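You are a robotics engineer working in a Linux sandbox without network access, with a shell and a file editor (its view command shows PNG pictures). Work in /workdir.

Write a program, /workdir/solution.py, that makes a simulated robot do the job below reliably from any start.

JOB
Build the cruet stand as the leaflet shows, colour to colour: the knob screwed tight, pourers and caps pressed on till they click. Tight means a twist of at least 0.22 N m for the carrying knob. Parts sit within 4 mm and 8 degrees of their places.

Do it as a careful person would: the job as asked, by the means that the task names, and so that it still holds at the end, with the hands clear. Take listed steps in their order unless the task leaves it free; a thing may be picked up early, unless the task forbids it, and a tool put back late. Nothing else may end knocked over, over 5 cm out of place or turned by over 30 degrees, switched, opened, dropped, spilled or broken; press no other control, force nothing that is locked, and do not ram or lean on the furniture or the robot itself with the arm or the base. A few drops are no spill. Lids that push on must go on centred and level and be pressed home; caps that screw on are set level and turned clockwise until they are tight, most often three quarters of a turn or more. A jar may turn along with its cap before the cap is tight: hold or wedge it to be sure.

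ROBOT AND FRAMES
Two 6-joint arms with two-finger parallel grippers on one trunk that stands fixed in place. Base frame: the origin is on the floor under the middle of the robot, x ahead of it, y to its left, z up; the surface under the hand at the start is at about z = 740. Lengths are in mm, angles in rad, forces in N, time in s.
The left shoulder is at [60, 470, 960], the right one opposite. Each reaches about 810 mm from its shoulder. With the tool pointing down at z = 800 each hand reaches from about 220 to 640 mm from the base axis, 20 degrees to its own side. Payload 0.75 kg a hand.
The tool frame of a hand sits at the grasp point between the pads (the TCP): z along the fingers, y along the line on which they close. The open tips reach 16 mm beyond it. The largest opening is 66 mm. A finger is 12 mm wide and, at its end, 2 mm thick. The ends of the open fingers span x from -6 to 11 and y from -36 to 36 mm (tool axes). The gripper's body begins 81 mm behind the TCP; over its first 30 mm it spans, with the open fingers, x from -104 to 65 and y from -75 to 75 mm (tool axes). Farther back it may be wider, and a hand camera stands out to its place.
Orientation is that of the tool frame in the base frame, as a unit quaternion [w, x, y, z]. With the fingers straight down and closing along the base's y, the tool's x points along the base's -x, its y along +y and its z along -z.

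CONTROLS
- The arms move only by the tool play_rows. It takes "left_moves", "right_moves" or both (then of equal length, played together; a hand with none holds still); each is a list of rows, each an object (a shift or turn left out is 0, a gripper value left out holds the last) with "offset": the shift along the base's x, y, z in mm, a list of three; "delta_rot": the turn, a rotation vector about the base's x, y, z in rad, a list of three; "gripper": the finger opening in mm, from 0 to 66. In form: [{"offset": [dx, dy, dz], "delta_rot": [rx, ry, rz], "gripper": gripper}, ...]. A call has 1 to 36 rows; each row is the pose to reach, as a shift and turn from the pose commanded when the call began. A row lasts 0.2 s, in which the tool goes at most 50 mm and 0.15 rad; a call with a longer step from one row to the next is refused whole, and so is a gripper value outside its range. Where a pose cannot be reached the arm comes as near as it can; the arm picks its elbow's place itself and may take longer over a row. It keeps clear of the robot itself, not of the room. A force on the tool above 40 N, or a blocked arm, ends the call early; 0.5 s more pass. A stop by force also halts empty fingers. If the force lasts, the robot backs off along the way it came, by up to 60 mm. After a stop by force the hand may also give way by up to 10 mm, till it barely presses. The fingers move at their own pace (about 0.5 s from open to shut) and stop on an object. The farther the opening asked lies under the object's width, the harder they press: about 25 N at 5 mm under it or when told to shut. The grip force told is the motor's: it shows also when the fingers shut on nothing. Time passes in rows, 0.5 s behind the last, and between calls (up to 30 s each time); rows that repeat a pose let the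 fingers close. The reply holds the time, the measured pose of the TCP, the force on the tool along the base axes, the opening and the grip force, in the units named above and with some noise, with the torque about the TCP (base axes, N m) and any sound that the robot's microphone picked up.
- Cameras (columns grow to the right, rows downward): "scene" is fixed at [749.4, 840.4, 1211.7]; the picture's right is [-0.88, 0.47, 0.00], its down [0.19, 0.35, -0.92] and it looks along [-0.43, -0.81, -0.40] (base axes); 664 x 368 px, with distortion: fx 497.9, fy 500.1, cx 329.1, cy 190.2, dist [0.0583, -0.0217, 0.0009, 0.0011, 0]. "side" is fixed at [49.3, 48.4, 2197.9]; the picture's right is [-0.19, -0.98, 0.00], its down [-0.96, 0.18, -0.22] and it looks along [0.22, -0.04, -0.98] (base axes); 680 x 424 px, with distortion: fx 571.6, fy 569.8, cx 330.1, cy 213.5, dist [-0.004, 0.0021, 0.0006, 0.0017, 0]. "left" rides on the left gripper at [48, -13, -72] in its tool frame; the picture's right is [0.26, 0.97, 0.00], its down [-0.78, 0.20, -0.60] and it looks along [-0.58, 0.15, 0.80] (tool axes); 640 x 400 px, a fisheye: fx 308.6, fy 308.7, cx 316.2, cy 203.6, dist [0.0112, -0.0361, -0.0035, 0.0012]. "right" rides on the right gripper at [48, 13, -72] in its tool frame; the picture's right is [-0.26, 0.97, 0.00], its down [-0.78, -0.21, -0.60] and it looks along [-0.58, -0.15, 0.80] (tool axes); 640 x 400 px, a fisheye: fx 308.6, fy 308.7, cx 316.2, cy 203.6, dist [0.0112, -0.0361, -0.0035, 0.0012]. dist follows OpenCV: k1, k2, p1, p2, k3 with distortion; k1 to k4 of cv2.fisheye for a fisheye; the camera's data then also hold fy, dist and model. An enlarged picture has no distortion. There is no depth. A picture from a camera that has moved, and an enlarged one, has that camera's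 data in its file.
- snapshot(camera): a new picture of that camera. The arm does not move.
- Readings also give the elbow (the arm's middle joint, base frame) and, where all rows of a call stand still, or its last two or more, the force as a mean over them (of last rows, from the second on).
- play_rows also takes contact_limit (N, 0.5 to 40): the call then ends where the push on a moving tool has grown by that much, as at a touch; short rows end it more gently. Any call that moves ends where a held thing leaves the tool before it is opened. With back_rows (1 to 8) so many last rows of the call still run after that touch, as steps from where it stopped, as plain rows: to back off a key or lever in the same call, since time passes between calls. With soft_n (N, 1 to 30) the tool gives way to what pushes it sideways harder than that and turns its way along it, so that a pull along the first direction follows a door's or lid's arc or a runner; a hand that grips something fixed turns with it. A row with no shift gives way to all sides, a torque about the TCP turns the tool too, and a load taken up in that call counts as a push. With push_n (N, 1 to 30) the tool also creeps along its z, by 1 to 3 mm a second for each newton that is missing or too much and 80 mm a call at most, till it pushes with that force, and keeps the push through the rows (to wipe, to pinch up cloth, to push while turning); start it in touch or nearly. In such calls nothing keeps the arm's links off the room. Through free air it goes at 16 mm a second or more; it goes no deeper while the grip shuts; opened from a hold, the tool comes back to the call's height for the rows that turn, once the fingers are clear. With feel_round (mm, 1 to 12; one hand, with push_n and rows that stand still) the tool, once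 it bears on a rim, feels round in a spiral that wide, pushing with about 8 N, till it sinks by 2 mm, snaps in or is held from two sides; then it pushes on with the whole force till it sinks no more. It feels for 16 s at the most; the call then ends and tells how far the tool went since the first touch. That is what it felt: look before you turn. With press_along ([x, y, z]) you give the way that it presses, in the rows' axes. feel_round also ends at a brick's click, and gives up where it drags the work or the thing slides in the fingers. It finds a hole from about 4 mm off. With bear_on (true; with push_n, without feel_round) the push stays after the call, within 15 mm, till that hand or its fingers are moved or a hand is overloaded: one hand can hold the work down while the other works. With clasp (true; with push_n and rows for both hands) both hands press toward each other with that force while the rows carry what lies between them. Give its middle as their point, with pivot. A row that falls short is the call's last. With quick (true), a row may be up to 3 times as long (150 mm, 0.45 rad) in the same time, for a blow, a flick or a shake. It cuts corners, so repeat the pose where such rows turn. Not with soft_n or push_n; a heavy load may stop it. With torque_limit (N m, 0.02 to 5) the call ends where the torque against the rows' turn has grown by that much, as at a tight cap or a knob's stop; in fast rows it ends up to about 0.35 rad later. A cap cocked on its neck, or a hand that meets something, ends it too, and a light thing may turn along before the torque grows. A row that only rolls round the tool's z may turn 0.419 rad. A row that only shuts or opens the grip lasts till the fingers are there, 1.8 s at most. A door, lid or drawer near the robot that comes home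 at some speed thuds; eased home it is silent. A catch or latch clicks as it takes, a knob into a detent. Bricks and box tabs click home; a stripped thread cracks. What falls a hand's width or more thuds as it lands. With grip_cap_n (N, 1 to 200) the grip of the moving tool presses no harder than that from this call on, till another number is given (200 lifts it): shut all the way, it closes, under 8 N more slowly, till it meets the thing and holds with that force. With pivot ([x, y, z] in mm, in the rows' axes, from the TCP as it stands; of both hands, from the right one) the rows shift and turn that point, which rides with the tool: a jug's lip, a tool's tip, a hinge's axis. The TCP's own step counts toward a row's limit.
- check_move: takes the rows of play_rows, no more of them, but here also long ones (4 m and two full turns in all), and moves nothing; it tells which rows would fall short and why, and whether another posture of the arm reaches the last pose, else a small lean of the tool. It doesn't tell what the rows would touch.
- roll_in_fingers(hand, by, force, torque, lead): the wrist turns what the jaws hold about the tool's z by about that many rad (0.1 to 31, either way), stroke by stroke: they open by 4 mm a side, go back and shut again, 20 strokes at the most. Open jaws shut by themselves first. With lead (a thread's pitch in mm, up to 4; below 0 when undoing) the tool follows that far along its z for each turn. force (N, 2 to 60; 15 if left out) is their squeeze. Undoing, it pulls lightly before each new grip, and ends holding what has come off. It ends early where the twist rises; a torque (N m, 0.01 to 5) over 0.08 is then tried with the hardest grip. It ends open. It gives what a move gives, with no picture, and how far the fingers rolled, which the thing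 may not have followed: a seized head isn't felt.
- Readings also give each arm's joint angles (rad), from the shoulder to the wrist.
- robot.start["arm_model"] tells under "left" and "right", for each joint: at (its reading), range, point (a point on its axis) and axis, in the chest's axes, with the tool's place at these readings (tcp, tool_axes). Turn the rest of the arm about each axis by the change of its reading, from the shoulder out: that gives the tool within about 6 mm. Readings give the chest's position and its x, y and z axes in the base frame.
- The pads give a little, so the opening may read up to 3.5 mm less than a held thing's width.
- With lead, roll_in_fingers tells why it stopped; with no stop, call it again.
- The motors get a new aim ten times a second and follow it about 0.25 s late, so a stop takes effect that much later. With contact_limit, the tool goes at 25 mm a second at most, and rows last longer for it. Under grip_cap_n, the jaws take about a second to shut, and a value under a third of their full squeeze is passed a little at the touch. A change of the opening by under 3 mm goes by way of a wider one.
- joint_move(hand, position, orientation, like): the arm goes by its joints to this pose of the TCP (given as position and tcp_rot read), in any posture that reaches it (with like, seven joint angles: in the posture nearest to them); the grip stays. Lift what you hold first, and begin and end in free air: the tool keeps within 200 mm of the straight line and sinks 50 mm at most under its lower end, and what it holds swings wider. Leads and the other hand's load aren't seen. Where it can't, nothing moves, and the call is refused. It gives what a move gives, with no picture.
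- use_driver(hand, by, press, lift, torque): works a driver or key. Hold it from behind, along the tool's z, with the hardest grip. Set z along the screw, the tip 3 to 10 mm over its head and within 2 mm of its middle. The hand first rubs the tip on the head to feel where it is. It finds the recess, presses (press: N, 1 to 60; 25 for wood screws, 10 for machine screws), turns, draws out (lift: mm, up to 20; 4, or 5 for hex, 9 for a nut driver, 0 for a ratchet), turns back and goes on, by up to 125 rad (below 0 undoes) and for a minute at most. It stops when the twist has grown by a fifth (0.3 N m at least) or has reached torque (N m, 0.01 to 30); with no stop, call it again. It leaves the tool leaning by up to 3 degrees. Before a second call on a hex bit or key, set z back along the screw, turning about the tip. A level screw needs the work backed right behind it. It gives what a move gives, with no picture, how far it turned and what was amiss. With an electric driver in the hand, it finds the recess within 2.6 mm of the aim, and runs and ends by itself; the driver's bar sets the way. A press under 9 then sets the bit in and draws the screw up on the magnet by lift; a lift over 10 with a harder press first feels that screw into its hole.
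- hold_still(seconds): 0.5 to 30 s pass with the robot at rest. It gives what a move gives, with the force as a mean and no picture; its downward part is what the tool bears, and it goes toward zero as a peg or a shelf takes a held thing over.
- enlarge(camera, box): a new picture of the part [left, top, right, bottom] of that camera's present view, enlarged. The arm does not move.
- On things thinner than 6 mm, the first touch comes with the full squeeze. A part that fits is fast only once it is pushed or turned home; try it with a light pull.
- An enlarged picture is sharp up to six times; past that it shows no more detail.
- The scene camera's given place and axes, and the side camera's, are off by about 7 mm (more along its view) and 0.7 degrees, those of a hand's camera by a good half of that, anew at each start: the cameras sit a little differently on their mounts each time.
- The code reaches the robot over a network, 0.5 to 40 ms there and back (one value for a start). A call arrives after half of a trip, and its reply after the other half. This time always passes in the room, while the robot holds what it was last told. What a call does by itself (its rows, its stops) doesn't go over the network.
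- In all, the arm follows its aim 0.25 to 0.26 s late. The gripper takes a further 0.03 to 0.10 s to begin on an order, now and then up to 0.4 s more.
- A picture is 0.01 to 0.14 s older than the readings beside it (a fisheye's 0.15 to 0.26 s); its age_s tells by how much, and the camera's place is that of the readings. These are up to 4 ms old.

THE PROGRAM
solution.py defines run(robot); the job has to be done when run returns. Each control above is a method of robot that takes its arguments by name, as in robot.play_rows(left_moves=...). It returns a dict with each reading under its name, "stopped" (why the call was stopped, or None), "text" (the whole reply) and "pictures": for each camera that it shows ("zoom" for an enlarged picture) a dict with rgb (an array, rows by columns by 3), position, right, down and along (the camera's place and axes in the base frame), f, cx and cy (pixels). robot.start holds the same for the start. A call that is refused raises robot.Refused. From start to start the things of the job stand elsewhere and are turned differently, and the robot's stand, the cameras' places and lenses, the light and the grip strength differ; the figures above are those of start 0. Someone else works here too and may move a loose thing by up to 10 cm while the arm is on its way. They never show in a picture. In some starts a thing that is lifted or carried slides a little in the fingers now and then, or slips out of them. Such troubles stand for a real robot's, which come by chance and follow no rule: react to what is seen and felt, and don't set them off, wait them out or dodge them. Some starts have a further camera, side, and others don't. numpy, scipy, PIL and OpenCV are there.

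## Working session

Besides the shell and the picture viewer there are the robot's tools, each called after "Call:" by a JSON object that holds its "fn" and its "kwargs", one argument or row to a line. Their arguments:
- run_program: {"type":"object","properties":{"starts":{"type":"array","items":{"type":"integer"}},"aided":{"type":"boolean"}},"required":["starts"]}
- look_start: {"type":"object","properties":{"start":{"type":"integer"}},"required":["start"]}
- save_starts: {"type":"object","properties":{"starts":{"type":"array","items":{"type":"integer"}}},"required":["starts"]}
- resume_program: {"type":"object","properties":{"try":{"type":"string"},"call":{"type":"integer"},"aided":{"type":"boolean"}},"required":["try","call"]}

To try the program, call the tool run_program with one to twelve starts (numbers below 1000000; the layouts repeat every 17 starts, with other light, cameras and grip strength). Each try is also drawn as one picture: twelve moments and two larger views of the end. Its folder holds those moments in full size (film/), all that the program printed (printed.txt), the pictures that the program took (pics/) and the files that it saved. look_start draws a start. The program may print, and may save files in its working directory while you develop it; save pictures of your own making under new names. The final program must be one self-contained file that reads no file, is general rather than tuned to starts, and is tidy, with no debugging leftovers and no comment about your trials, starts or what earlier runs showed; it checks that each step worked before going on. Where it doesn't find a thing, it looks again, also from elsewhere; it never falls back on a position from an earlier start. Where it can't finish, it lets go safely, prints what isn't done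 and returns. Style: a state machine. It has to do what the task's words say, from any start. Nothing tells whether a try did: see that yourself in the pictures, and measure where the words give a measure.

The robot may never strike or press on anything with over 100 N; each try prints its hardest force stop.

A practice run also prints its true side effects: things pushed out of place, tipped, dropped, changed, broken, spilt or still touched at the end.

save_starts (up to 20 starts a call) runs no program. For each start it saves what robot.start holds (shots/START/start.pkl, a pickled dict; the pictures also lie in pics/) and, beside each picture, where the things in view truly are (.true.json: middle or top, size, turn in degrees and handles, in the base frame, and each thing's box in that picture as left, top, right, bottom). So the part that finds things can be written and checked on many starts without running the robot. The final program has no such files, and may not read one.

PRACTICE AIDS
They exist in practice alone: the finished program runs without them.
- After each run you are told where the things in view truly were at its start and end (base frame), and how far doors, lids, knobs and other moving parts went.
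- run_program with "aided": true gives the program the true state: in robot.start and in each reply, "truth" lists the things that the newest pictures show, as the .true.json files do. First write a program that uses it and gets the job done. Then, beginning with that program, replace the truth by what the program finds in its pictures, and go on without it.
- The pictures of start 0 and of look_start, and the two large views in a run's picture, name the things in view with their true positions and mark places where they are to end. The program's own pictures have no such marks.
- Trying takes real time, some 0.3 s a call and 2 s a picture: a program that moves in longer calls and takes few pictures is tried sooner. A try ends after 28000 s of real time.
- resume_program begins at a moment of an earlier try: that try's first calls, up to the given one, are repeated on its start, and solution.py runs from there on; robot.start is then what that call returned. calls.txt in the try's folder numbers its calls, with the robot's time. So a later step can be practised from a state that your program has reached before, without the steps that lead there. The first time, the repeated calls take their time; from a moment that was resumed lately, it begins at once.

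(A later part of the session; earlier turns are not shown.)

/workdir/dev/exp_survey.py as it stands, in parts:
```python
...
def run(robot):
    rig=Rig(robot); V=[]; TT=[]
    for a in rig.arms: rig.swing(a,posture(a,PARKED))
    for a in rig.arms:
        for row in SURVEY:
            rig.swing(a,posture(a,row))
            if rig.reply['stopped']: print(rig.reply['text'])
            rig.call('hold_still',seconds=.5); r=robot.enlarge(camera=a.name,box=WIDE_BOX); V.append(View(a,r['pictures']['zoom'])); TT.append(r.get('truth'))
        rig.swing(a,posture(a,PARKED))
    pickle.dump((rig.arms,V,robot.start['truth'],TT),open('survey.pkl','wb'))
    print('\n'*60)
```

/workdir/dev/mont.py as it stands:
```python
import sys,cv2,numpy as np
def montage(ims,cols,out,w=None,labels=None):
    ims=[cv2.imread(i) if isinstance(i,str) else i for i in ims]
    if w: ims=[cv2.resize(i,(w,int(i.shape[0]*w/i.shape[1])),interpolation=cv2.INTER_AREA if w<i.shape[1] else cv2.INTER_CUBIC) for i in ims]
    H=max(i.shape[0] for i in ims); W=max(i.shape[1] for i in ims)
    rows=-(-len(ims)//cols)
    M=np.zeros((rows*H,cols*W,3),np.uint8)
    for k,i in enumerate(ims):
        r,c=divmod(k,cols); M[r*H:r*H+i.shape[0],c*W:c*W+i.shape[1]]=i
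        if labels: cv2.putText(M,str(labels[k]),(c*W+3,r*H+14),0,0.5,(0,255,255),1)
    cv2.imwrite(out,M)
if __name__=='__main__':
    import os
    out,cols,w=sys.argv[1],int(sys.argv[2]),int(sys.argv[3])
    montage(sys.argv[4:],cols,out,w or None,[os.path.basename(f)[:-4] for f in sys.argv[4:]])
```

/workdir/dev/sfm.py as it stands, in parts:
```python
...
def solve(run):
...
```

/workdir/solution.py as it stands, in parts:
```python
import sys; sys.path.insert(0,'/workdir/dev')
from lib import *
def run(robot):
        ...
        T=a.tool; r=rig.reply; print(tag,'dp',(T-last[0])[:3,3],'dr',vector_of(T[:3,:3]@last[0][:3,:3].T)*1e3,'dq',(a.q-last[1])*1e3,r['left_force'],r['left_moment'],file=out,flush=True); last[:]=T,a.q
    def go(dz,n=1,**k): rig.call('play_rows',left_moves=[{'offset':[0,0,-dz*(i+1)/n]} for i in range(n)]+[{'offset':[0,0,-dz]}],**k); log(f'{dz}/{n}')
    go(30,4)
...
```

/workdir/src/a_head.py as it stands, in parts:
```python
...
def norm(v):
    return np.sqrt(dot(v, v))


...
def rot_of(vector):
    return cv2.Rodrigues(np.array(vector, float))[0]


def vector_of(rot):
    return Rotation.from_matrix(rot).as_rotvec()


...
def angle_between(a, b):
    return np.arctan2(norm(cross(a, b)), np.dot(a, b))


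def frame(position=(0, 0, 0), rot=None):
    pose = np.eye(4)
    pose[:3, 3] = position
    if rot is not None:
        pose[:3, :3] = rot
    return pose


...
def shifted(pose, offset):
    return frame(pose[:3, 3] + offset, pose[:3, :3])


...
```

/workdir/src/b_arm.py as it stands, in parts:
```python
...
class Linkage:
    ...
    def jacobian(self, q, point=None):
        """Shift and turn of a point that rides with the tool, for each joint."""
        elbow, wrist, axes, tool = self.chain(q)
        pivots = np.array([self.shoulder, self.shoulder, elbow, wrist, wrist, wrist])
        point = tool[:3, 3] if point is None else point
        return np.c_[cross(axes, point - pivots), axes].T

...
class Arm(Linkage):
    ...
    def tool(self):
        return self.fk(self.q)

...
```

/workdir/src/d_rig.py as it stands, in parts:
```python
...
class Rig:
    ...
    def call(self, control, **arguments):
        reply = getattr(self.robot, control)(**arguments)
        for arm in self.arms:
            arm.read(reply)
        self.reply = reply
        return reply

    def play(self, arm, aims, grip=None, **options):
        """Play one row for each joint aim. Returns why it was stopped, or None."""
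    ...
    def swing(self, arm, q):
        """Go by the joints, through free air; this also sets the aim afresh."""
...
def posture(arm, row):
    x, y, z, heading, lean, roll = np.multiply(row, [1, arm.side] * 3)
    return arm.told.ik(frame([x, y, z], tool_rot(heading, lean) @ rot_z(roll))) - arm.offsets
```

```bash
cd /workdir && cat runs/011*/log.txt
```

```text
30/4 dp [  1.8  -2.  -23.5] dr [-11.6 -11.6   1.8] dq [ -0.7   1.3  84.3  40.5 -94.6 -53.7] [4.0, -3.4, 4.7] [0.17, 0.1, 0.01]
0/1 dp [ 0.  -0.  -0.2] dr [0.2 0.2 0. ] dq [ 0.   0.2  0.1 -0.  -0.1 -0. ] [3.5, -3.5, 5.7] [0.12, 0.1, -0.02]
0/1 dp [ 0.1  0.1 -0.2] dr [ 0.9 -0.6  0.2] dq [-0.1  0.2  0.3  1.3 -0.  -0.5] [3.5, -4.0, 4.2] [0.16, 0.09, -0.02]
0/1 dp [-0.   0.1 -0.2] dr [ 0.2  0.2 -0. ] dq [ 0.  -0.1  0.7  0.  -0.3 -0.1] [1.9, -3.7, 4.4] [0.16, 0.05, -0.03]
0/1 dp [-0.1 -0.  -0.3] dr [0.4 0.8 0.1] dq [-0.1  0.2  0.3 -0.4  0.3 -0.1] [2.6, -3.1, 3.9] [0.13, 0.09, -0.04]
0/1 dp [ 0.1 -0.2 -0.3] dr [ 0.1  0.1 -0.1] dq [-0.   0.9 -0.6  0.  -0.2 -0.1] [2.6, -2.2, 3.8] [0.13, 0.1, -0.02]
0.3/1 dp [-0.  -0.  -0.1] dr [ 0.2  0.2 -0.1] dq [-0.1  0.1  0.1 -0.  -0.  -0. ] [1.5, -2.3, 2.5] [0.15, 0.08, 0.01]
0.3/1 dp [ 0.1 -0.1 -0.2] dr [-1.  -1.1 -0.9] dq [ 0.2 -0.2  1.6  0.4 -3.  -0.1] [2.1, -5.0, 3.7] [0.19, 0.07, 0.03]
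0.3/1 dp [-0.  -0.1 -0.1] dr [ 0.1 -0.2 -0.3] dq [-0.1  0.1  0.1  0.1 -0.2  0.1] [2.0, -4.1, 3.2] [0.17, 0.09, 0.01]
0.3/1 dp [-0.1  0.1 -0.4] dr [0.5 1.2 0.4] dq [ 0.1  0.2  0.5 -0.5  0.6 -0.2] [0.8, -1.0, 2.9] [0.17, 0.0, 0.05]
0.3/1 dp [ 0.1 -0.1 -0.1] dr [-0.6 -0.4 -0.3] dq [ 0.2  0.3  0.4  0.  -1.5 -0. ] [0.9, -1.3, 2.0] [0.17, 0.02, 0.07]
0.3/1 dp [-0.1 -0.3  0.1] dr [-1.6 -1.1 -1.1] dq [-0.1 -0.4  1.2  0.1 -2.9 -0.1] [3.5, -4.1, 4.8] [0.19, 0.08, 0.01]
0.3/1 dp [-0.  -0.1 -0.3] dr [ 0.5 -0.3 -0.7] dq [-0.1  0.3  0.6  0.2 -0.8  0.5] [2.8, -4.7, 3.3] [0.2, 0.04, 0.02]
0.3/1 dp [ 0.   0.2 -1.1] dr [ 1.3  0.4 -0.4] dq [ 0.3  0.3  2.8  0.5 -2.  -0.1] [3.9, -5.5, 3.7] [0.16, 0.15, 0.0]
1/1 dp [ 0.  -0.  -0.1] dr [0.1 0.1 0. ] dq [ 0.   0.2  0.1 -0.  -0.1 -0. ] [3.0, -5.3, 4.9] [0.17, 0.06, 0.01]
1/1 dp [-0.   0.  -0.4] dr [-0.8  0.1  0.3] dq [ 0.1 -0.3  1.8  0.5 -1.9 -1.5] [1.6, -1.7, 3.8] [0.13, 0.1, 0.0]
1/1 dp [ 0.2 -0.  -0.5] dr [-2.1 -0.1  2. ] dq [ 0.   0.1  2.2  2.5 -3.1 -5. ] [3.8, -3.8, 5.1] [0.17, 0.07, 0.02]
1/1 dp [-0.  -0.  -1.5] dr [-0.3 -0.4 -0.6] dq [ 0.1 -0.   5.2  1.9 -5.5 -2.2] [2.8, -3.5, 4.1] [0.17, 0.07, -0.02]
1/1 dp [-0.6  0.5 -3.6] dr [ 3.   2.9 -0. ] dq [-0.1 -0.3 10.3  2.1 -5.5 -3.4] [5.1, -5.4, 4.4] [0.19, 0.12, -0.01]
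1/1 dp [-0.   0.  -0.2] dr [0.3 0.3 0. ] dq [-0.   0.1  0.2 -0.  -0.  -0. ] [4.6, -4.6, 4.4] [0.17, 0.09, -0.01]
1/1 dp [-0.  -0.4  0. ] dr [-1.  -1.  -1.3] dq [-0.2  0.2  0.3 -0.1 -2.2  0.5] [2.5, -3.2, 4.1] [0.18, 0.08, -0.04]
1/1 dp [ 0.5 -0.3 -0.8] dr [-2.6 -1.2  1. ] dq [ 0.3  1.   2.2  2.7 -5.3 -4.4] [3.0, -3.8, 5.1] [0.18, 0.1, -0.03]
4/1 dp [-0.1  0.2 -3.7] dr [-0.5 -0.3  1. ] dq [ -0.2  -0.   12.5   7.1 -11.6  -9.5] [3.0, -3.2, 5.4] [0.15, 0.12, 0.0]
4/1 dp [-0.  -0.2 -2.6] dr [-1.  -1.4 -1.5] dq [  0.    0.4   9.    4.1 -10.7  -4.5] [3.1, -2.8, 5.7] [0.17, 0.07, 0.0]
4/1 dp [ 0.   0.3 -3.2] dr [-0.8 -1.7  0.2] dq [  0.1  -0.3  12.    7.5 -12.2  -8.5] [2.5, -2.0, 5.1] [0.18, 0.14, -0.02]
4/1 dp [-0.  -0.2 -4.3] dr [ 0.2 -0.1 -0.3] dq [ -0.2   2.2  11.    6.7 -12.1  -8.3] [1.2, -1.3, 5.1] [0.18, 0.07, 0.0]
4/1 dp [-0.   0.3 -4. ] dr [-0.  -0.1  0.3] dq [  0.2   0.9  12.1   7.1 -11.9  -8.9] [1.3, -2.9, 5.6] [0.15, 0.1, 0.0]
4/1 dp [-0.2  0.1 -3.5] dr [-0.4  0.3 -0.5] dq [  0.1   0.8  10.5   5.2 -10.7  -7. ] [2.1, -2.1, 4.3] [0.18, 0.11, -0.01]
10/3 dp [ -0.3   0.4 -10. ] dr [ 0.2 -0.1  0.1] dq [ -0.1   3.7  27.7  18.9 -28.2 -23.1] [1.7, -1.9, 4.7] [0.16, 0.11, 0.0]
10/3 dp [  0.4  -0.7 -10.7] dr [0.7 1.5 1.2] dq [ -0.4  10.6  18.3  18.6 -24.  -23.8] [1.4, -2.0, 4.9] [0.18, 0.08, -0.01]
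10/3 dp [-0.   0.3 -9.9] dr [-0.7 -0.7  0.3] dq [  0.2   6.4  24.   22.7 -27.8 -26.8] [2.1, -1.6, 4.1] [0.19, 0.06, 0.02]
10/3 dp [ 0.6 -0.8 -8.9] dr [-0.4 -1.6 -0.4] dq [ -0.1  10.6  14.2  21.6 -22.9 -23.9] [1.4, -2.4, 5.0] [0.21, 0.03, 0.03]
10/3 dp [ -0.8   1.2 -10.7] dr [ 1.4  0.1 -0.6] dq [  0.1   5.4  27.7  28.1 -27.9 -31.3] [0.3, -0.1, 4.6] [0.14, 0.05, 0.06]
2/1 dp [ 0.5 -0.5 -1. ] dr [-2.3 -0.6  1.5] dq [ 0.   2.8 -0.2  4.9 -3.5 -7.1] [1.8, -2.6, 4.6] [0.14, 0.07, 0.03]
2/1 dp [-0.3 -0.  -3.9] dr [ 1.8  1.  -1.4] dq [-0.2  3.7  6.5  6.8 -7.5 -7.1] [2.9, -2.5, 4.0] [0.18, 0.09, 0.05]
2/1 dp [ 0.2  0.1 -1.5] dr [-1.   0.3  1.5] dq [ 0.2  1.7  2.4  5.  -3.6 -7. ] [1.1, -2.2, 4.8] [0.14, 0.06, 0.02]
2/1 dp [-0.4  0.5 -2.3] dr [ 2.2 -0.3 -1.3] dq [-0.   0.5  6.7  6.3 -5.1 -4.9] [1.5, -0.5, 5.1] [0.18, 0.08, -0.02]
2/1 dp [ 0.3 -0.1 -0.9] dr [-1.8 -1.1  0.8] dq [ 0.1  1.4  1.8  6.  -4.2 -7.2] [2.3, -2.1, 4.3] [0.19, 0.09, -0.02]
clock: 42.0
left_position: [468.8, 1.1, 977.7]
left_tcp_rot: [0.403, 0.268, 0.866, -0.125]
left_force: [2.3, -2.1, 4.3]
left_moment: [0.19, 0.09, -0.02]
left_opening: 66.2
left_gripper_force: 0.0
left_joint angles: [0.934, 0.476, 0.0, 1.408, -0.565, 0.48, 0.731]
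left_elbow: [169.9, 315.3, 1199.5]
right_position: [300.7, -419.3, 1029.3]
right_tcp_rot: [-0.004, 0.0, 1.0, 0.0]
right_force: [1.6, 1.1, -0.4]
right_moment: [-0.01, -0.02, -0.07]
right_opening: 66.0
right_gripper_force: 0.0
right_joint angles: [0.206, -0.363, 0.0, 2.042, 0.0, 1.47, 0.206]
right_elbow: [11.1, -477.7, 1261.7]
left joints allow a turn about the tool's z of: [3.665, -2.269]
chest position: [0.0, -0.0, 960.2]
chest axes: [[1.0, 0.0, 0.0], [0.0, 1.0, 0.0], [0.0, 0.0, 1.0]]
jm dp [  2.4  -1.8 101.1] dr [29.5 24.7  3.8] dq [   1.2  -26.3 -317.8 -222.   347.6  271.6] [-1.1, 1.4, -5.9] [-0.08, -0.08, 0.04]
jm dp [  0.   -1.3 -22.5] dr [-6.6 -5.7 -5.5] dq [ -0.1  -0.7  80.4  26.4 -84.7 -36.4] [10.5, -14.0, 2.8] [0.12, 0.06, -0.02]
jm dp [ 0.   0.3 -1.7] dr [ 0.5 -0.8  0.1] dq [ 0.1 -0.5  6.8  3.4 -5.9 -3.4] [10.9, -14.3, 4.1] [0.18, 0.08, -0.01]
jm dp [0.2 0.  0.2] dr [-1.3 -0.6  1.2] dq [ 0.2 -0.1  0.1  1.3 -1.  -2.1] [9.6, -11.0, 2.5] [0.16, 0.1, -0.06]
jm dp [ 0.2 -0.3  0. ] dr [-2.1 -0.9 -0.1] dq [ 0.1  0.2  0.6  0.5 -2.8 -1.4] [10.5, -12.0, 2.6] [0.16, 0.12, -0.03]
jm dp [-0.4 -0.  -1.4] dr [ 1.7 -0.6 -1.9] dq [-0.6 -0.3  4.7  1.7 -3.7 -0.2] [9.4, -13.3, 3.2] [0.15, 0.14, -0.03]
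jm dp [ 0.3  0.1 -0. ] dr [-1.4 -1.   1.3] dq [ 0.2 -0.3  1.5  2.3 -2.2 -3.1] [9.6, -12.7, 3.7] [0.17, 0.1, 0.01]
jm dp [-0.3  0.2 -2.3] dr [ 1.3  1.2 -0.9] dq [ 0.  -0.1  7.   1.1 -5.1 -1.6] [10.3, -13.8, 3.5] [0.14, 0.1, -0.04]
```

```bash
cd /workdir && cat > dev/exp_fine.py <<'EOF'
import sys; sys.path.insert(0,'/workdir/dev')
from lib import *
def run(robot):
    rig=Rig(robot); out=open('log.txt','w'); np.set_printoptions(precision=1)
    for a in rig.arms: rig.swing(a,posture(a,PARKED))
    a=rig.arms[0]; goal=posture(a,(700,470,1090,0,.85,0)); rig.swing(a,goal)
    amp=np.r_[np.repeat(np.linspace(1.5,.7,10)*(-1)**np.arange(10),3),0]
    rig.play(a,[goal-a.sag(goal)+s*JOINT_PLAY for s in amp]); q0=a.q.copy(); at=np.zeros(3)
    def go(d):
        at[:]+=d; rig.call('play_rows',left_moves=[{'offset':list(d)}]); r=rig.call('hold_still',seconds=2)
        print(at.round(2).tolist(),r.get('left_mean force',r['left_force']),r['left_moment'],(a.q-q0)*1e3,file=out,flush=True)
    for k in range(3): go([0,0,0])
    for k in range(5): go([0,0,.01])
    for k in range(10): go([0,0,.3])
    for k in range(10): go([0,0,-.3])
    for k in range(8): go([.25,.25,0])
    for k in range(8): go([-.25,-.25,0])
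EOF
cp dev/exp_fine.py solution.py
```

```text
(no output)
```

Call:
{"fn": "run_program", "kwargs": {
  "starts": [171],
  "aided": true
}}

```text
start 171: the program ran to its end; ended at 154 s after 92 calls; force stops 0; side effects: none; picture: runs/012_start171/film.png
truly, at the start (base frame, mm): cruet stand middle [513.0, 20.0, 823.0], turned -8.0 degrees; olive oil cruet middle [496.0, 464.0, 802.0], turned 67.0 degrees; sesame oil cruet middle [295.0, 231.0, 802.0], turned 53.0 degrees; wine vinegar cruet middle [609.0, 407.0, 810.0], turned -128.0 degrees; cider vinegar cruet middle [489.0, 229.0, 810.0], turned 24.0 degrees; beech column middle [516.0, 295.0, 799.0], turned -90.0 degrees; neck guard middle [534.0, -200.0, 756.0], turned -90.0 degrees; beech collar middle [333.0, 90.0, 746.0], turned 33.0 degrees; brass washer middle [371.0, 295.0, 757.0], turned -90.0 degrees; carrying knob middle [381.0, 415.0, 782.0], turned 50.0 degrees; green pourer middle [486.0, -380.0, 768.0], turned -69.0 degrees; yellow pourer middle [302.0, -78.0, 768.0], turned -150.0 degrees; red pourer middle [301.0, -382.0, 768.0], turned -130.0 degrees; blue pourer middle [290.0, -273.0, 768.0], turned 45.0 degrees; green dust cap middle [403.0, -122.0, 757.0], turned -39.0 degrees; yellow dust cap middle [369.0, -389.0, 749.0], turned 107.0 degrees
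truly, at the end (base frame, mm): cruet stand middle [513.0, 20.0, 823.0], turned -8.0 degrees; olive oil cruet middle [496.0, 464.0, 802.0], turned 67.0 degrees; sesame oil cruet middle [295.0, 231.0, 802.0], turned 53.0 degrees; wine vinegar cruet middle [609.0, 407.0, 810.0], turned -128.0 degrees; cider vinegar cruet middle [489.0, 229.0, 810.0], turned 24.0 degrees; beech column middle [516.0, 295.0, 799.0], turned -90.0 degrees; neck guard middle [534.0, -200.0, 756.0], turned -90.0 degrees; beech collar middle [333.0, 90.0, 746.0], turned 33.0 degrees; brass washer middle [371.0, 295.0, 757.0], turned -90.0 degrees; carrying knob middle [381.0, 415.0, 782.0], turned 50.0 degrees; green pourer middle [486.0, -380.0, 768.0], turned -69.0 degrees; yellow pourer middle [302.0, -78.0, 768.0], turned -150.0 degrees; red pourer middle [301.0, -382.0, 768.0], turned -130.0 degrees; blue pourer middle [290.0, -273.0, 768.0], turned 45.0 degrees; green dust cap middle [403.0, -122.0, 757.0], turned -39.0 degrees; yellow dust cap middle [369.0, -389.0, 749.0], turned 107.0 degrees
```

```bash
cd /workdir && cat runs/012*/log.txt
```

```text
[0.0, 0.0, 0.0] [-6.13, -0.83, -2.53] [-0.06, 0.04, 0.06] [-0.2 -0.2 -0.5 -0.5 -0.5  0.5]
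[0.0, 0.0, 0.0] [-5.15, -0.74, -2.08] [-0.02, 0.06, 0.11] [ 0.5  0.2 -2.  -0.5 -0.5  0.7]
[0.0, 0.0, 0.0] [-4.21, -0.63, -1.66] [-0.02, 0.02, 0.08] [ 0.8  0.1 -2.  -0.1  0.   0.2]
[0.0, 0.0, 0.01] [-3.48, -0.6, -1.34] [-0.02, 0.0, 0.11] [ 1.   0.6 -3.5 -0.   0.5  0.3]
[0.0, 0.0, 0.02] [-2.99, -0.72, -1.15] [-0.05, 0.04, 0.06] [ 1.3  0.5 -3.9 -0.5  0.3  1.6]
[0.0, 0.0, 0.03] [-2.33, -0.52, -1.0] [-0.02, 0.04, 0.09] [ 1.4  1.3 -4.3 -0.5 -1.9  1.7]
[0.0, 0.0, 0.04] [-2.28, -0.42, -0.58] [-0.04, -0.01, 0.08] [ 1.5  1.3 -4.4 -0.4 -1.9  1.7]
[0.0, 0.0, 0.05] [-1.74, -0.54, -0.45] [0.0, 0.02, 0.06] [ 1.6  1.5 -5.1 -0.4 -1.6  1.7]
[0.0, 0.0, 0.35] [-1.46, -0.45, -0.58] [-0.03, 0.0, 0.07] [ 1.6  1.5 -5.1 -0.4 -1.6  1.7]
[0.0, 0.0, 0.65] [2.98, -0.86, 0.98] [0.01, -0.02, 0.12] [ 1.8  1.3 -4.4 -2.4 -1.9  2. ]
[0.0, 0.0, 0.95] [2.74, -0.91, 0.64] [-0.05, 0.02, 0.09] [ 2.5  1.2 -4.4 -2.8 -1.8  2.9]
[0.0, 0.0, 1.25] [2.38, -0.83, 0.71] [-0.02, 0.0, 0.1] [ 2.6  0.4 -3.5 -2.8 -1.7  2.9]
[0.0, 0.0, 1.55] [0.15, -0.74, -0.86] [-0.05, -0.12, 0.06] [ 3.   0.3 -3.8 -3.4  0.5  3.6]
[0.0, 0.0, 1.85] [0.19, -0.7, -0.58] [-0.06, -0.09, 0.06] [ 3.2  0.1 -3.8 -3.4  0.6  3.6]
[0.0, 0.0, 2.15] [-1.26, -0.26, -1.49] [-0.04, -0.14, 0.01] [ 3.  -0.1 -3.9 -3.9  0.7  4.1]
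[0.0, 0.0, 2.45] [0.7, -0.45, -0.67] [-0.07, 0.0, 0.05] [ 3.2 -0.1 -5.2 -3.9  4.5  4.1]
[0.0, 0.0, 2.75] [0.61, -0.26, -0.47] [-0.03, 0.02, 0.04] [ 3.4 -0.3 -5.3 -3.4  4.6  3.7]
[0.0, 0.0, 3.05] [0.05, -0.38, -0.86] [-0.03, -0.09, 0.06] [ 3.3 -0.4 -5.5 -3.4  4.6  3.6]
[0.0, 0.0, 2.75] [0.12, -0.2, -0.85] [-0.03, -0.03, 0.05] [ 3.3 -0.7 -5.6 -3.4  4.6  3.6]
[0.0, 0.0, 2.45] [0.48, -0.34, -0.61] [-0.05, -0.09, 0.06] [ 3.3 -0.8 -5.7 -3.4  4.7  3.6]
[0.0, 0.0, 2.15] [3.68, -0.36, 1.71] [-0.03, 0.12, 0.02] [ 3.6 -0.6 -5.2 -3.8  3.3  5. ]
[0.0, 0.0, 1.85] [2.94, -0.29, 1.29] [-0.05, 0.05, 0.06] [ 3.6 -1.  -4.9 -3.8  3.4  5. ]
[0.0, 0.0, 1.55] [2.76, -0.23, 0.9] [-0.02, 0.07, 0.04] [ 3.7 -1.  -4.9 -3.8  3.3  5. ]
[0.0, 0.0, 1.25] [-1.28, -0.44, 0.35] [-0.02, 0.14, 0.05] [ 3.8 -1.  -4.7 -3.8  2.7  5.1]
[0.0, 0.0, 0.95] [7.51, -0.27, 3.51] [-0.02, 0.12, 0.05] [ 3.8 -1.  -3.9 -3.8  0.2  5.1]
[0.0, 0.0, 0.65] [6.14, -0.4, 3.01] [-0.01, 0.15, 0.07] [ 4.4 -1.5 -2.4 -4.  -0.3  5.3]
[0.0, 0.0, 0.35] [5.11, -0.4, 2.35] [0.0, 0.12, 0.02] [ 4.5 -1.5 -2.3 -4.  -0.2  5.3]
[0.0, 0.0, 0.05] [4.21, -0.29, 2.19] [-0.03, 0.12, 0.06] [ 4.5 -1.3 -1.7 -4.  -1.6  5.3]
[0.25, 0.25, 0.05] [-3.95, 0.18, -0.99] [-0.07, 0.03, 0.01] [ 4.5 -1.4 -1.8 -4.  -1.6  5.3]
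[0.5, 0.5, 0.05] [-3.51, 0.05, -0.84] [-0.04, 0.06, 0.03] [ 4.5 -1.3 -1.9 -4.  -1.7  5.3]
[0.75, 0.75, 0.05] [-3.79, -0.45, -1.0] [0.02, 0.06, 0.04] [ 4.6 -1.3 -2.  -4.  -1.7  5.3]
[1.0, 1.0, 0.05] [-3.16, -0.51, -0.95] [-0.02, 0.0, 0.06] [ 4.6 -0.4 -3.6 -4.  -1.3  5.3]
[1.25, 1.25, 0.05] [-2.61, -0.3, -0.81] [-0.02, -0.03, 0.05] [ 4.7 -0.3 -3.7 -4.  -1.3  5.4]
[1.5, 1.5, 0.05] [-2.28, -0.41, -0.47] [0.0, 0.01, 0.01] [ 4.9 -0.3 -3.7 -4.5 -1.3  6.7]
[1.75, 1.75, 0.05] [-5.55, -0.43, -2.01] [0.03, -0.04, 0.04] [ 5.  -0.4 -3.9 -4.4 -1.9  6.7]
[2.0, 2.0, 0.05] [-11.42, -0.76, -4.27] [-0.04, -0.06, 0.09] [ 4.9 -0.2 -4.9 -6.9  0.3  7.8]
[1.75, 1.75, 0.05] [-7.9, -0.67, -2.53] [-0.05, 0.19, 0.03] [ 5.2  0.5 -6.8 -6.8  0.   7.9]
[1.5, 1.5, 0.05] [0.66, -0.53, 1.18] [-0.05, 0.16, 0.11] [ 5.4  0.7 -6.6 -6.8  0.5  7.9]
[1.25, 1.25, 0.05] [0.45, -0.84, 1.01] [-0.03, 0.15, 0.05] [ 5.9  0.9 -5.8 -7.4 -0.1  9.4]
[1.0, 1.0, 0.05] [3.76, -0.24, 1.84] [-0.07, 0.1, 0.0] [ 6.   1.1 -5.6 -7.4 -0.1  9.4]
[0.75, 0.75, 0.05] [-7.1, 0.15, -2.54] [-0.01, -0.07, 0.0] [ 6.3  1.6 -7.1 -6.2  0.3  8.8]
[0.5, 0.5, 0.05] [5.99, 0.31, 3.38] [-0.07, 0.14, -0.01] [ 6.1  1.2 -5.5 -6.1 -2.1  9.4]
[0.25, 0.25, 0.05] [9.32, 0.41, 4.04] [-0.04, 0.1, -0.02] [ 5.8  0.5 -3.8 -5.9 -1.8  9.3]
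[0.0, 0.0, 0.05] [7.58, 0.25, 3.27] [-0.06, 0.07, -0.04] [ 5.6 -0.2 -2.2 -5.9 -2.1  9.3]
```

```bash
cd /workdir && cat > dev/exp_fine.py <<'EOF'
import sys; sys.path.insert(0,'/workdir/dev')
from lib import *
def run(robot):
    rig=Rig(robot); out=open('log.txt','w'); np.set_printoptions(precision=1); S=int(os.getcwd().split('start')[1]); rng=np.random.default_rng(0)
    for a in rig.arms: rig.swing(a,posture(a,PARKED))
    a=rig.arms[S%2]; way=np.zeros(6); R={}
    def glide(T,n):
        T0=a.tool; t=np.arange(1,n+1)/n; last=a.q; aims=[]
        for s in t*t*(3-2*t):
            q=a.ik(frame(T0[:3,3]+s*(T-T0)[:3,3],rot_of(s*vector_of(T[:3,:3]@T0[:3,:3].T))@T0[:3,:3])); way[:]=np.clip(way+(q-last)/.001,-1,1); last=q
            aims.append(q-a.sag(q)+way*JOINT_PLAY)
        rig.play(a,aims)
    def steer(e,dz,mode):
        J=a.jacobian(a.q,a.tool[:3,3]-20*UP); dq=np.linalg.solve(J,[0,0,dz,0,0,0])
        if mode=='A': dq+=np.linalg.solve(J,[*e,0,0,0,0])
        else:
            W=np.array([1,1,.15,20,20,5]); reg=np.array([0 if mode=='C' else 500,500,500,5,5,5]); A=J*W[:,None]
            dq+=np.linalg.solve(A.T@A+np.diag(reg**2),A.T@np.r_[e,0,0,0,0])
        new=np.clip(way+dq/.001,-1,1); aim=a.aim+dq+(new-way)*JOINT_PLAY; way[:]=new; rig.play(a,[aim,aim])
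    for row in [(470,0,990,-.85,.85,0),(490,30,1000,-.45,1.,0),(430,30,990,-1.1,.8,0)]:
        T=a.fk(posture(a,row)); rig.swing(a,a.ik(shifted(T,60*UP)))
        for k in range(12):
            mode='ABC'[k%3]
            glide(shifted(T,np.r_[rng.normal(size=2)*5,40]),2); glide(shifted(T,40*UP),2); glide(shifted(T,10*UP),4)
            if k%3==0: goal=T[:3,3]+np.r_[rng.normal(size=2)*1.2,0]
            err=lambda:(goal-a.tool[:3,3]); E=[norm(err()[:2])]
            for i in range(7):
                h=-err()[2]
                if norm(err()[:2])<.4 and h<3.5: break
                steer(err()[:2],(2-h)*.6 if h>2.5 else (2-h)*(h<.5),mode); E.append(norm(err()[:2]))
            h=-err()[2]; steer(err()[:2],-h-1,mode); print(mode,np.array(E),round(h,1),'final',err(),'tilt',round(np.degrees(angle_between(a.tool[:3,:3]@T[2,:3],UP)),1),file=out,flush=True); R.setdefault(mode,[]).append((norm(err()[:2]),len(E)))
    for m in R: print(m,np.sort(np.array(R[m])[:,0]),np.mean(R[m],0),file=out,flush=True)
EOF
cp dev/exp_fine.py solution.py
```

```text
(no output)
```

Call:
{"fn": "run_program", "kwargs": {
  "starts": [171,188],
  "aided": true
}}

```text
start 171: the program ran to its end; ended at 324 s after 334 calls; force stops 0; side effects: none; picture: runs/013_start171/film.png
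truly, at the start (base frame, mm): cruet stand middle [513.0, 20.0, 823.0], turned -8.0 degrees; olive oil cruet middle [496.0, 464.0, 802.0], turned 67.0 degrees; sesame oil cruet middle [295.0, 231.0, 802.0], turned 53.0 degrees; wine vinegar cruet middle [609.0, 407.0, 810.0], turned -128.0 degrees; cider vinegar cruet middle [489.0, 229.0, 810.0], turned 24.0 degrees; beech column middle [516.0, 295.0, 799.0], turned -90.0 degrees; neck guard middle [534.0, -200.0, 756.0], turned -90.0 degrees; beech collar middle [333.0, 90.0, 746.0], turned 33.0 degrees; brass washer middle [371.0, 295.0, 757.0], turned -90.0 degrees; carrying knob middle [381.0, 415.0, 782.0], turned 50.0 degrees; green pourer middle [486.0, -380.0, 768.0], turned -69.0 degrees; yellow pourer middle [302.0, -78.0, 768.0], turned -150.0 degrees; red pourer middle [301.0, -382.0, 768.0], turned -130.0 degrees; blue pourer middle [290.0, -273.0, 768.0], turned 45.0 degrees; green dust cap middle [403.0, -122.0, 757.0], turned -39.0 degrees; yellow dust cap middle [369.0, -389.0, 749.0], turned 107.0 degrees
truly, at the end (base frame, mm): cruet stand middle [513.0, 20.0, 823.0], turned -8.0 degrees; olive oil cruet middle [496.0, 464.0, 802.0], turned 67.0 degrees; sesame oil cruet middle [295.0, 231.0, 802.0], turned 53.0 degrees; wine vinegar cruet middle [609.0, 407.0, 810.0], turned -128.0 degrees; cider vinegar cruet middle [489.0, 229.0, 810.0], turned 24.0 degrees; beech column middle [516.0, 295.0, 799.0], turned -90.0 degrees; neck guard middle [534.0, -200.0, 756.0], turned -90.0 degrees; beech collar middle [333.0, 90.0, 746.0], turned 33.0 degrees; brass washer middle [371.0, 295.0, 757.0], turned -90.0 degrees; carrying knob middle [381.0, 415.0, 782.0], turned 50.0 degrees; green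 pourer middle [486.0, -380.0, 768.0], turned -69.0 degrees; yellow pourer middle [302.0, -78.0, 768.0], turned -150.0 degrees; red pourer middle [301.0, -382.0, 768.0], turned -130.0 degrees; blue pourer middle [290.0, -273.0, 768.0], turned 45.0 degrees; green dust cap middle [403.0, -122.0, 757.0], turned -39.0 degrees; yellow dust cap middle [369.0, -389.0, 749.0], turned 107.0 degrees

start 188: the program ran to its end; ended at 337 s after 340 calls; force stops 0; side effects: none; picture: runs/013_start188/film.png
truly, at the start (base frame, mm): cruet stand middle [513.0, 20.0, 823.0], turned -8.0 degrees; olive oil cruet middle [496.0, 464.0, 802.0], turned 67.0 degrees; sesame oil cruet middle [295.0, 231.0, 802.0], turned 53.0 degrees; wine vinegar cruet middle [609.0, 407.0, 810.0], turned -128.0 degrees; cider vinegar cruet middle [489.0, 229.0, 810.0], turned 24.0 degrees; beech column middle [516.0, 295.0, 799.0], turned -90.0 degrees; neck guard middle [534.0, -200.0, 756.0], turned -90.0 degrees; beech collar middle [333.0, 90.0, 746.0], turned 33.0 degrees; brass washer middle [371.0, 295.0, 757.0], turned -90.0 degrees; carrying knob middle [381.0, 415.0, 782.0], turned 50.0 degrees; green pourer middle [486.0, -380.0, 768.0], turned -69.0 degrees; yellow pourer middle [302.0, -78.0, 768.0], turned -150.0 degrees; red pourer middle [301.0, -382.0, 768.0], turned -130.0 degrees; blue pourer middle [290.0, -273.0, 768.0], turned 45.0 degrees; green dust cap middle [403.0, -122.0, 757.0], turned -39.0 degrees; yellow dust cap middle [369.0, -389.0, 749.0], turned 107.0 degrees
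truly, at the end (base frame, mm): cruet stand middle [513.0, 20.0, 823.0], turned -8.0 degrees; olive oil cruet middle [496.0, 464.0, 802.0], turned 67.0 degrees; sesame oil cruet middle [295.0, 231.0, 802.0], turned 53.0 degrees; wine vinegar cruet middle [609.0, 407.0, 810.0], turned -128.0 degrees; cider vinegar cruet middle [489.0, 229.0, 810.0], turned 24.0 degrees; beech column middle [516.0, 295.0, 799.0], turned -90.0 degrees; neck guard middle [534.0, -200.0, 756.0], turned -90.0 degrees; beech collar middle [333.0, 90.0, 746.0], turned 33.0 degrees; brass washer middle [371.0, 295.0, 757.0], turned -90.0 degrees; carrying knob middle [381.0, 415.0, 782.0], turned 50.0 degrees; green pourer middle [486.0, -380.0, 768.0], turned -69.0 degrees; yellow pourer middle [302.0, -78.0, 768.0], turned -150.0 degrees; red pourer middle [301.0, -382.0, 768.0], turned -130.0 degrees; blue pourer middle [290.0, -273.0, 768.0], turned 45.0 degrees; green dust cap middle [403.0, -122.0, 757.0], turned -39.0 degrees; yellow dust cap middle [369.0, -389.0, 749.0], turned 107.0 degrees
```

```bash
cd /workdir; sort -s -k1,1 runs/013*171/log.txt; tail -3 runs/013*188/log.txt
```

```text
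A [0.6 1.1 0.6 1.1 0.3] 0.9 final [-0.2  0.9  1.2] tilt 0.3
A [0.4 0.7 0.5 0.6 1.8 1.6 0.4] 2.3 final [ 0.5 -0.  -0.2] tilt 0.1
A [1.1 0.7 1.6 1.1 1.9 0.7 0.4] 1.4 final [-0.5  0.7 -0.7] tilt 0.3
A [2.7 0.7 0.6 0.7 1.6 0.1] 0.6 final [0.4 1.6 3.7] tilt 0.3
A [0.8 0.5 0.1] 3.4 final [0.  0.2 0.7] tilt 0.1
A [1.3 0.9 0.3] 1.9 final [-0.5 -0.5  0.1] tilt 0.4
A [1.8 1.2 0.6 1.5 0.7 0.7 0.6 0.5] 2.3 final [ 1.8 -0.3  1.2] tilt 0.1
A [2.3 0.6 1.  0.3] 2.6 final [-0.3  0.5  0.4] tilt 0.0
A [2.  0.8 1.4 1.  0.7 0.8 0.7 0.3] 0.7 final [1.3 0.8 2.1] tilt 0.2
A [3.3 0.7 0.5 0.6 1.6 2.  2.3 1.9] -0.1 final [-1.   0.2 -0.5] tilt 0.0
A [1.8 0.7 1.  0.4 0.2] 1.3 final [0.6 0.  1.4] tilt 0.2
A [0.4 0.4 0.9 1.4 0.9 0.5 1.2 0.9] 4.3 final [ 1.7 -0.2  3.2] tilt 0.3
A [0.2 0.5 0.6 0.6 0.7 0.9 0.9 1.  1.5 1.6 1.7 1.9] [1. 6.]
B [2.8 1.5 0.2] 2.4 final [ 0.7 -0.4  0.5] tilt 0.3
B [1.1 0.2 0.6 0.8 2.9 1.3 0.7 2. ] -1.6 final [-0.3  0.6 -1.3] tilt 0.6
B [1.2 1.1 1.  0.5 0.5 0.4 0.9 0.6] 2.4 final [0.  0.2 0.3] tilt 0.7
B [2.4 0.9 0.9 1.1 2.2 2.3 1.3 0.4] 4.8 final [ 0.7 -0.6  0.8] tilt 0.8
B [0.3 0.7 0.2] 2.6 final [-0.3  1.   1. ] tilt 0.2
B [2.1 0.6 0.9 1.1 0.6 0.9 1.3 1. ] 1.8 final [-0.6  0.3  1.5] tilt 1.1
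B [2.6 1.5 0.3] 3.3 final [-0.3 -1.1 -1.1] tilt 0.2
B [2.1 0.2] 1.9 final [-0.6  0.1  0.4] tilt 0.8
B [2.7 1.1 1.  0.5 0.2] 2.1 final [-0.2 -0.5 -0.4] tilt 0.7
B [4.3 1.3 0.9 1.3 2.5 4.2 1.3 1.3] 4.8 final [0.9 1.2 4.6] tilt 0.6
B [1.9 0.4 0.6 1.7 1.1 0.7 0.9 0.7] 3.2 final [-0.7  1.   2.2] tilt 1.1
B [2.8 1.  0.5 0.5 1.1 0.7 0.7 1.4] 0.3 final [ 0.6 -1.3 -1.7] tilt 0.9
B [0.2 0.5 0.6 0.7 0.7 0.8 0.9 1.1 1.1 1.2 1.4 1.5] [0.9 6. ]
C [0.9 0.4 0.4] 2.4 final [ 0.4 -0.2 -0.1] tilt 0.3
C [0.2 0.1 0.8 0.8 2.4 0.9 0.4 0.4] 4.4 final [1.4 0.5 2.7] tilt 0.6
C [0.5 0.6 0.4] 2.3 final [0.6 0.2 1. ] tilt 0.2
C [2.1 0.6 1.5 2.6 1.5 2.  2.4 0.7] 7.3 final [0.7 1.1 3.5] tilt 0.7
C [0.7 1.4 0.4 0.2] 1.6 final [-0.6 -0.  -1.5] tilt 0.1
C [1.4 0.1 0.3] 3.2 final [-0.   0.2  1.2] tilt 0.0
C [2.7 1.4 1.6 0.5 1.2 3.3 2.4 0.2] 1.4 final [ 0.6 -1.1 -0.5] tilt 0.2
C [2.  1.2 0.6 0.7 1.4 0.7 0.8 0.6] 0.3 final [ 0.1 -1.1 -0.5] tilt 0.4
C [3.  1.1 1.7 0.9 2.2 1.4 0.5 1.2] -1.6 final [-1.2  0.4 -0.2] tilt 0.7
C [3.5 1.2 0.5 0.7 3.  1.5 0.5 0.7] 0.7 final [-1.4  0.6 -0.6] tilt 0.1
C [1.9 1.  1.8 3.2 3.3 1.8 1.6 0.5] 1.2 final [ 0.4 -0.9  1.4] tilt 0.8
C [1.3 2.2 0.2 0.6 0.9 1.5 2.2 3.3] 7.0 final [2.  1.4 4.5] tilt 0.1
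C [0.2 0.4 0.6 0.6 1.  1.1 1.2 1.3 1.4 1.5 1.5 2.4] [1.1 6.4]
A [0.2 0.3 0.5 0.6 0.9 0.9 1.  1.  1.3 1.4 2.1 2.3] [1.1 6. ]
B [0.3 0.3 0.3 0.4 0.6 0.7 0.7 0.7 0.8 0.8 0.9 1.2] [0.6 6. ]
C [0.3 0.4 0.4 0.5 0.5 0.6 0.6 0.7 0.7 0.9 1.7 1.8] [0.8 6.9]
```

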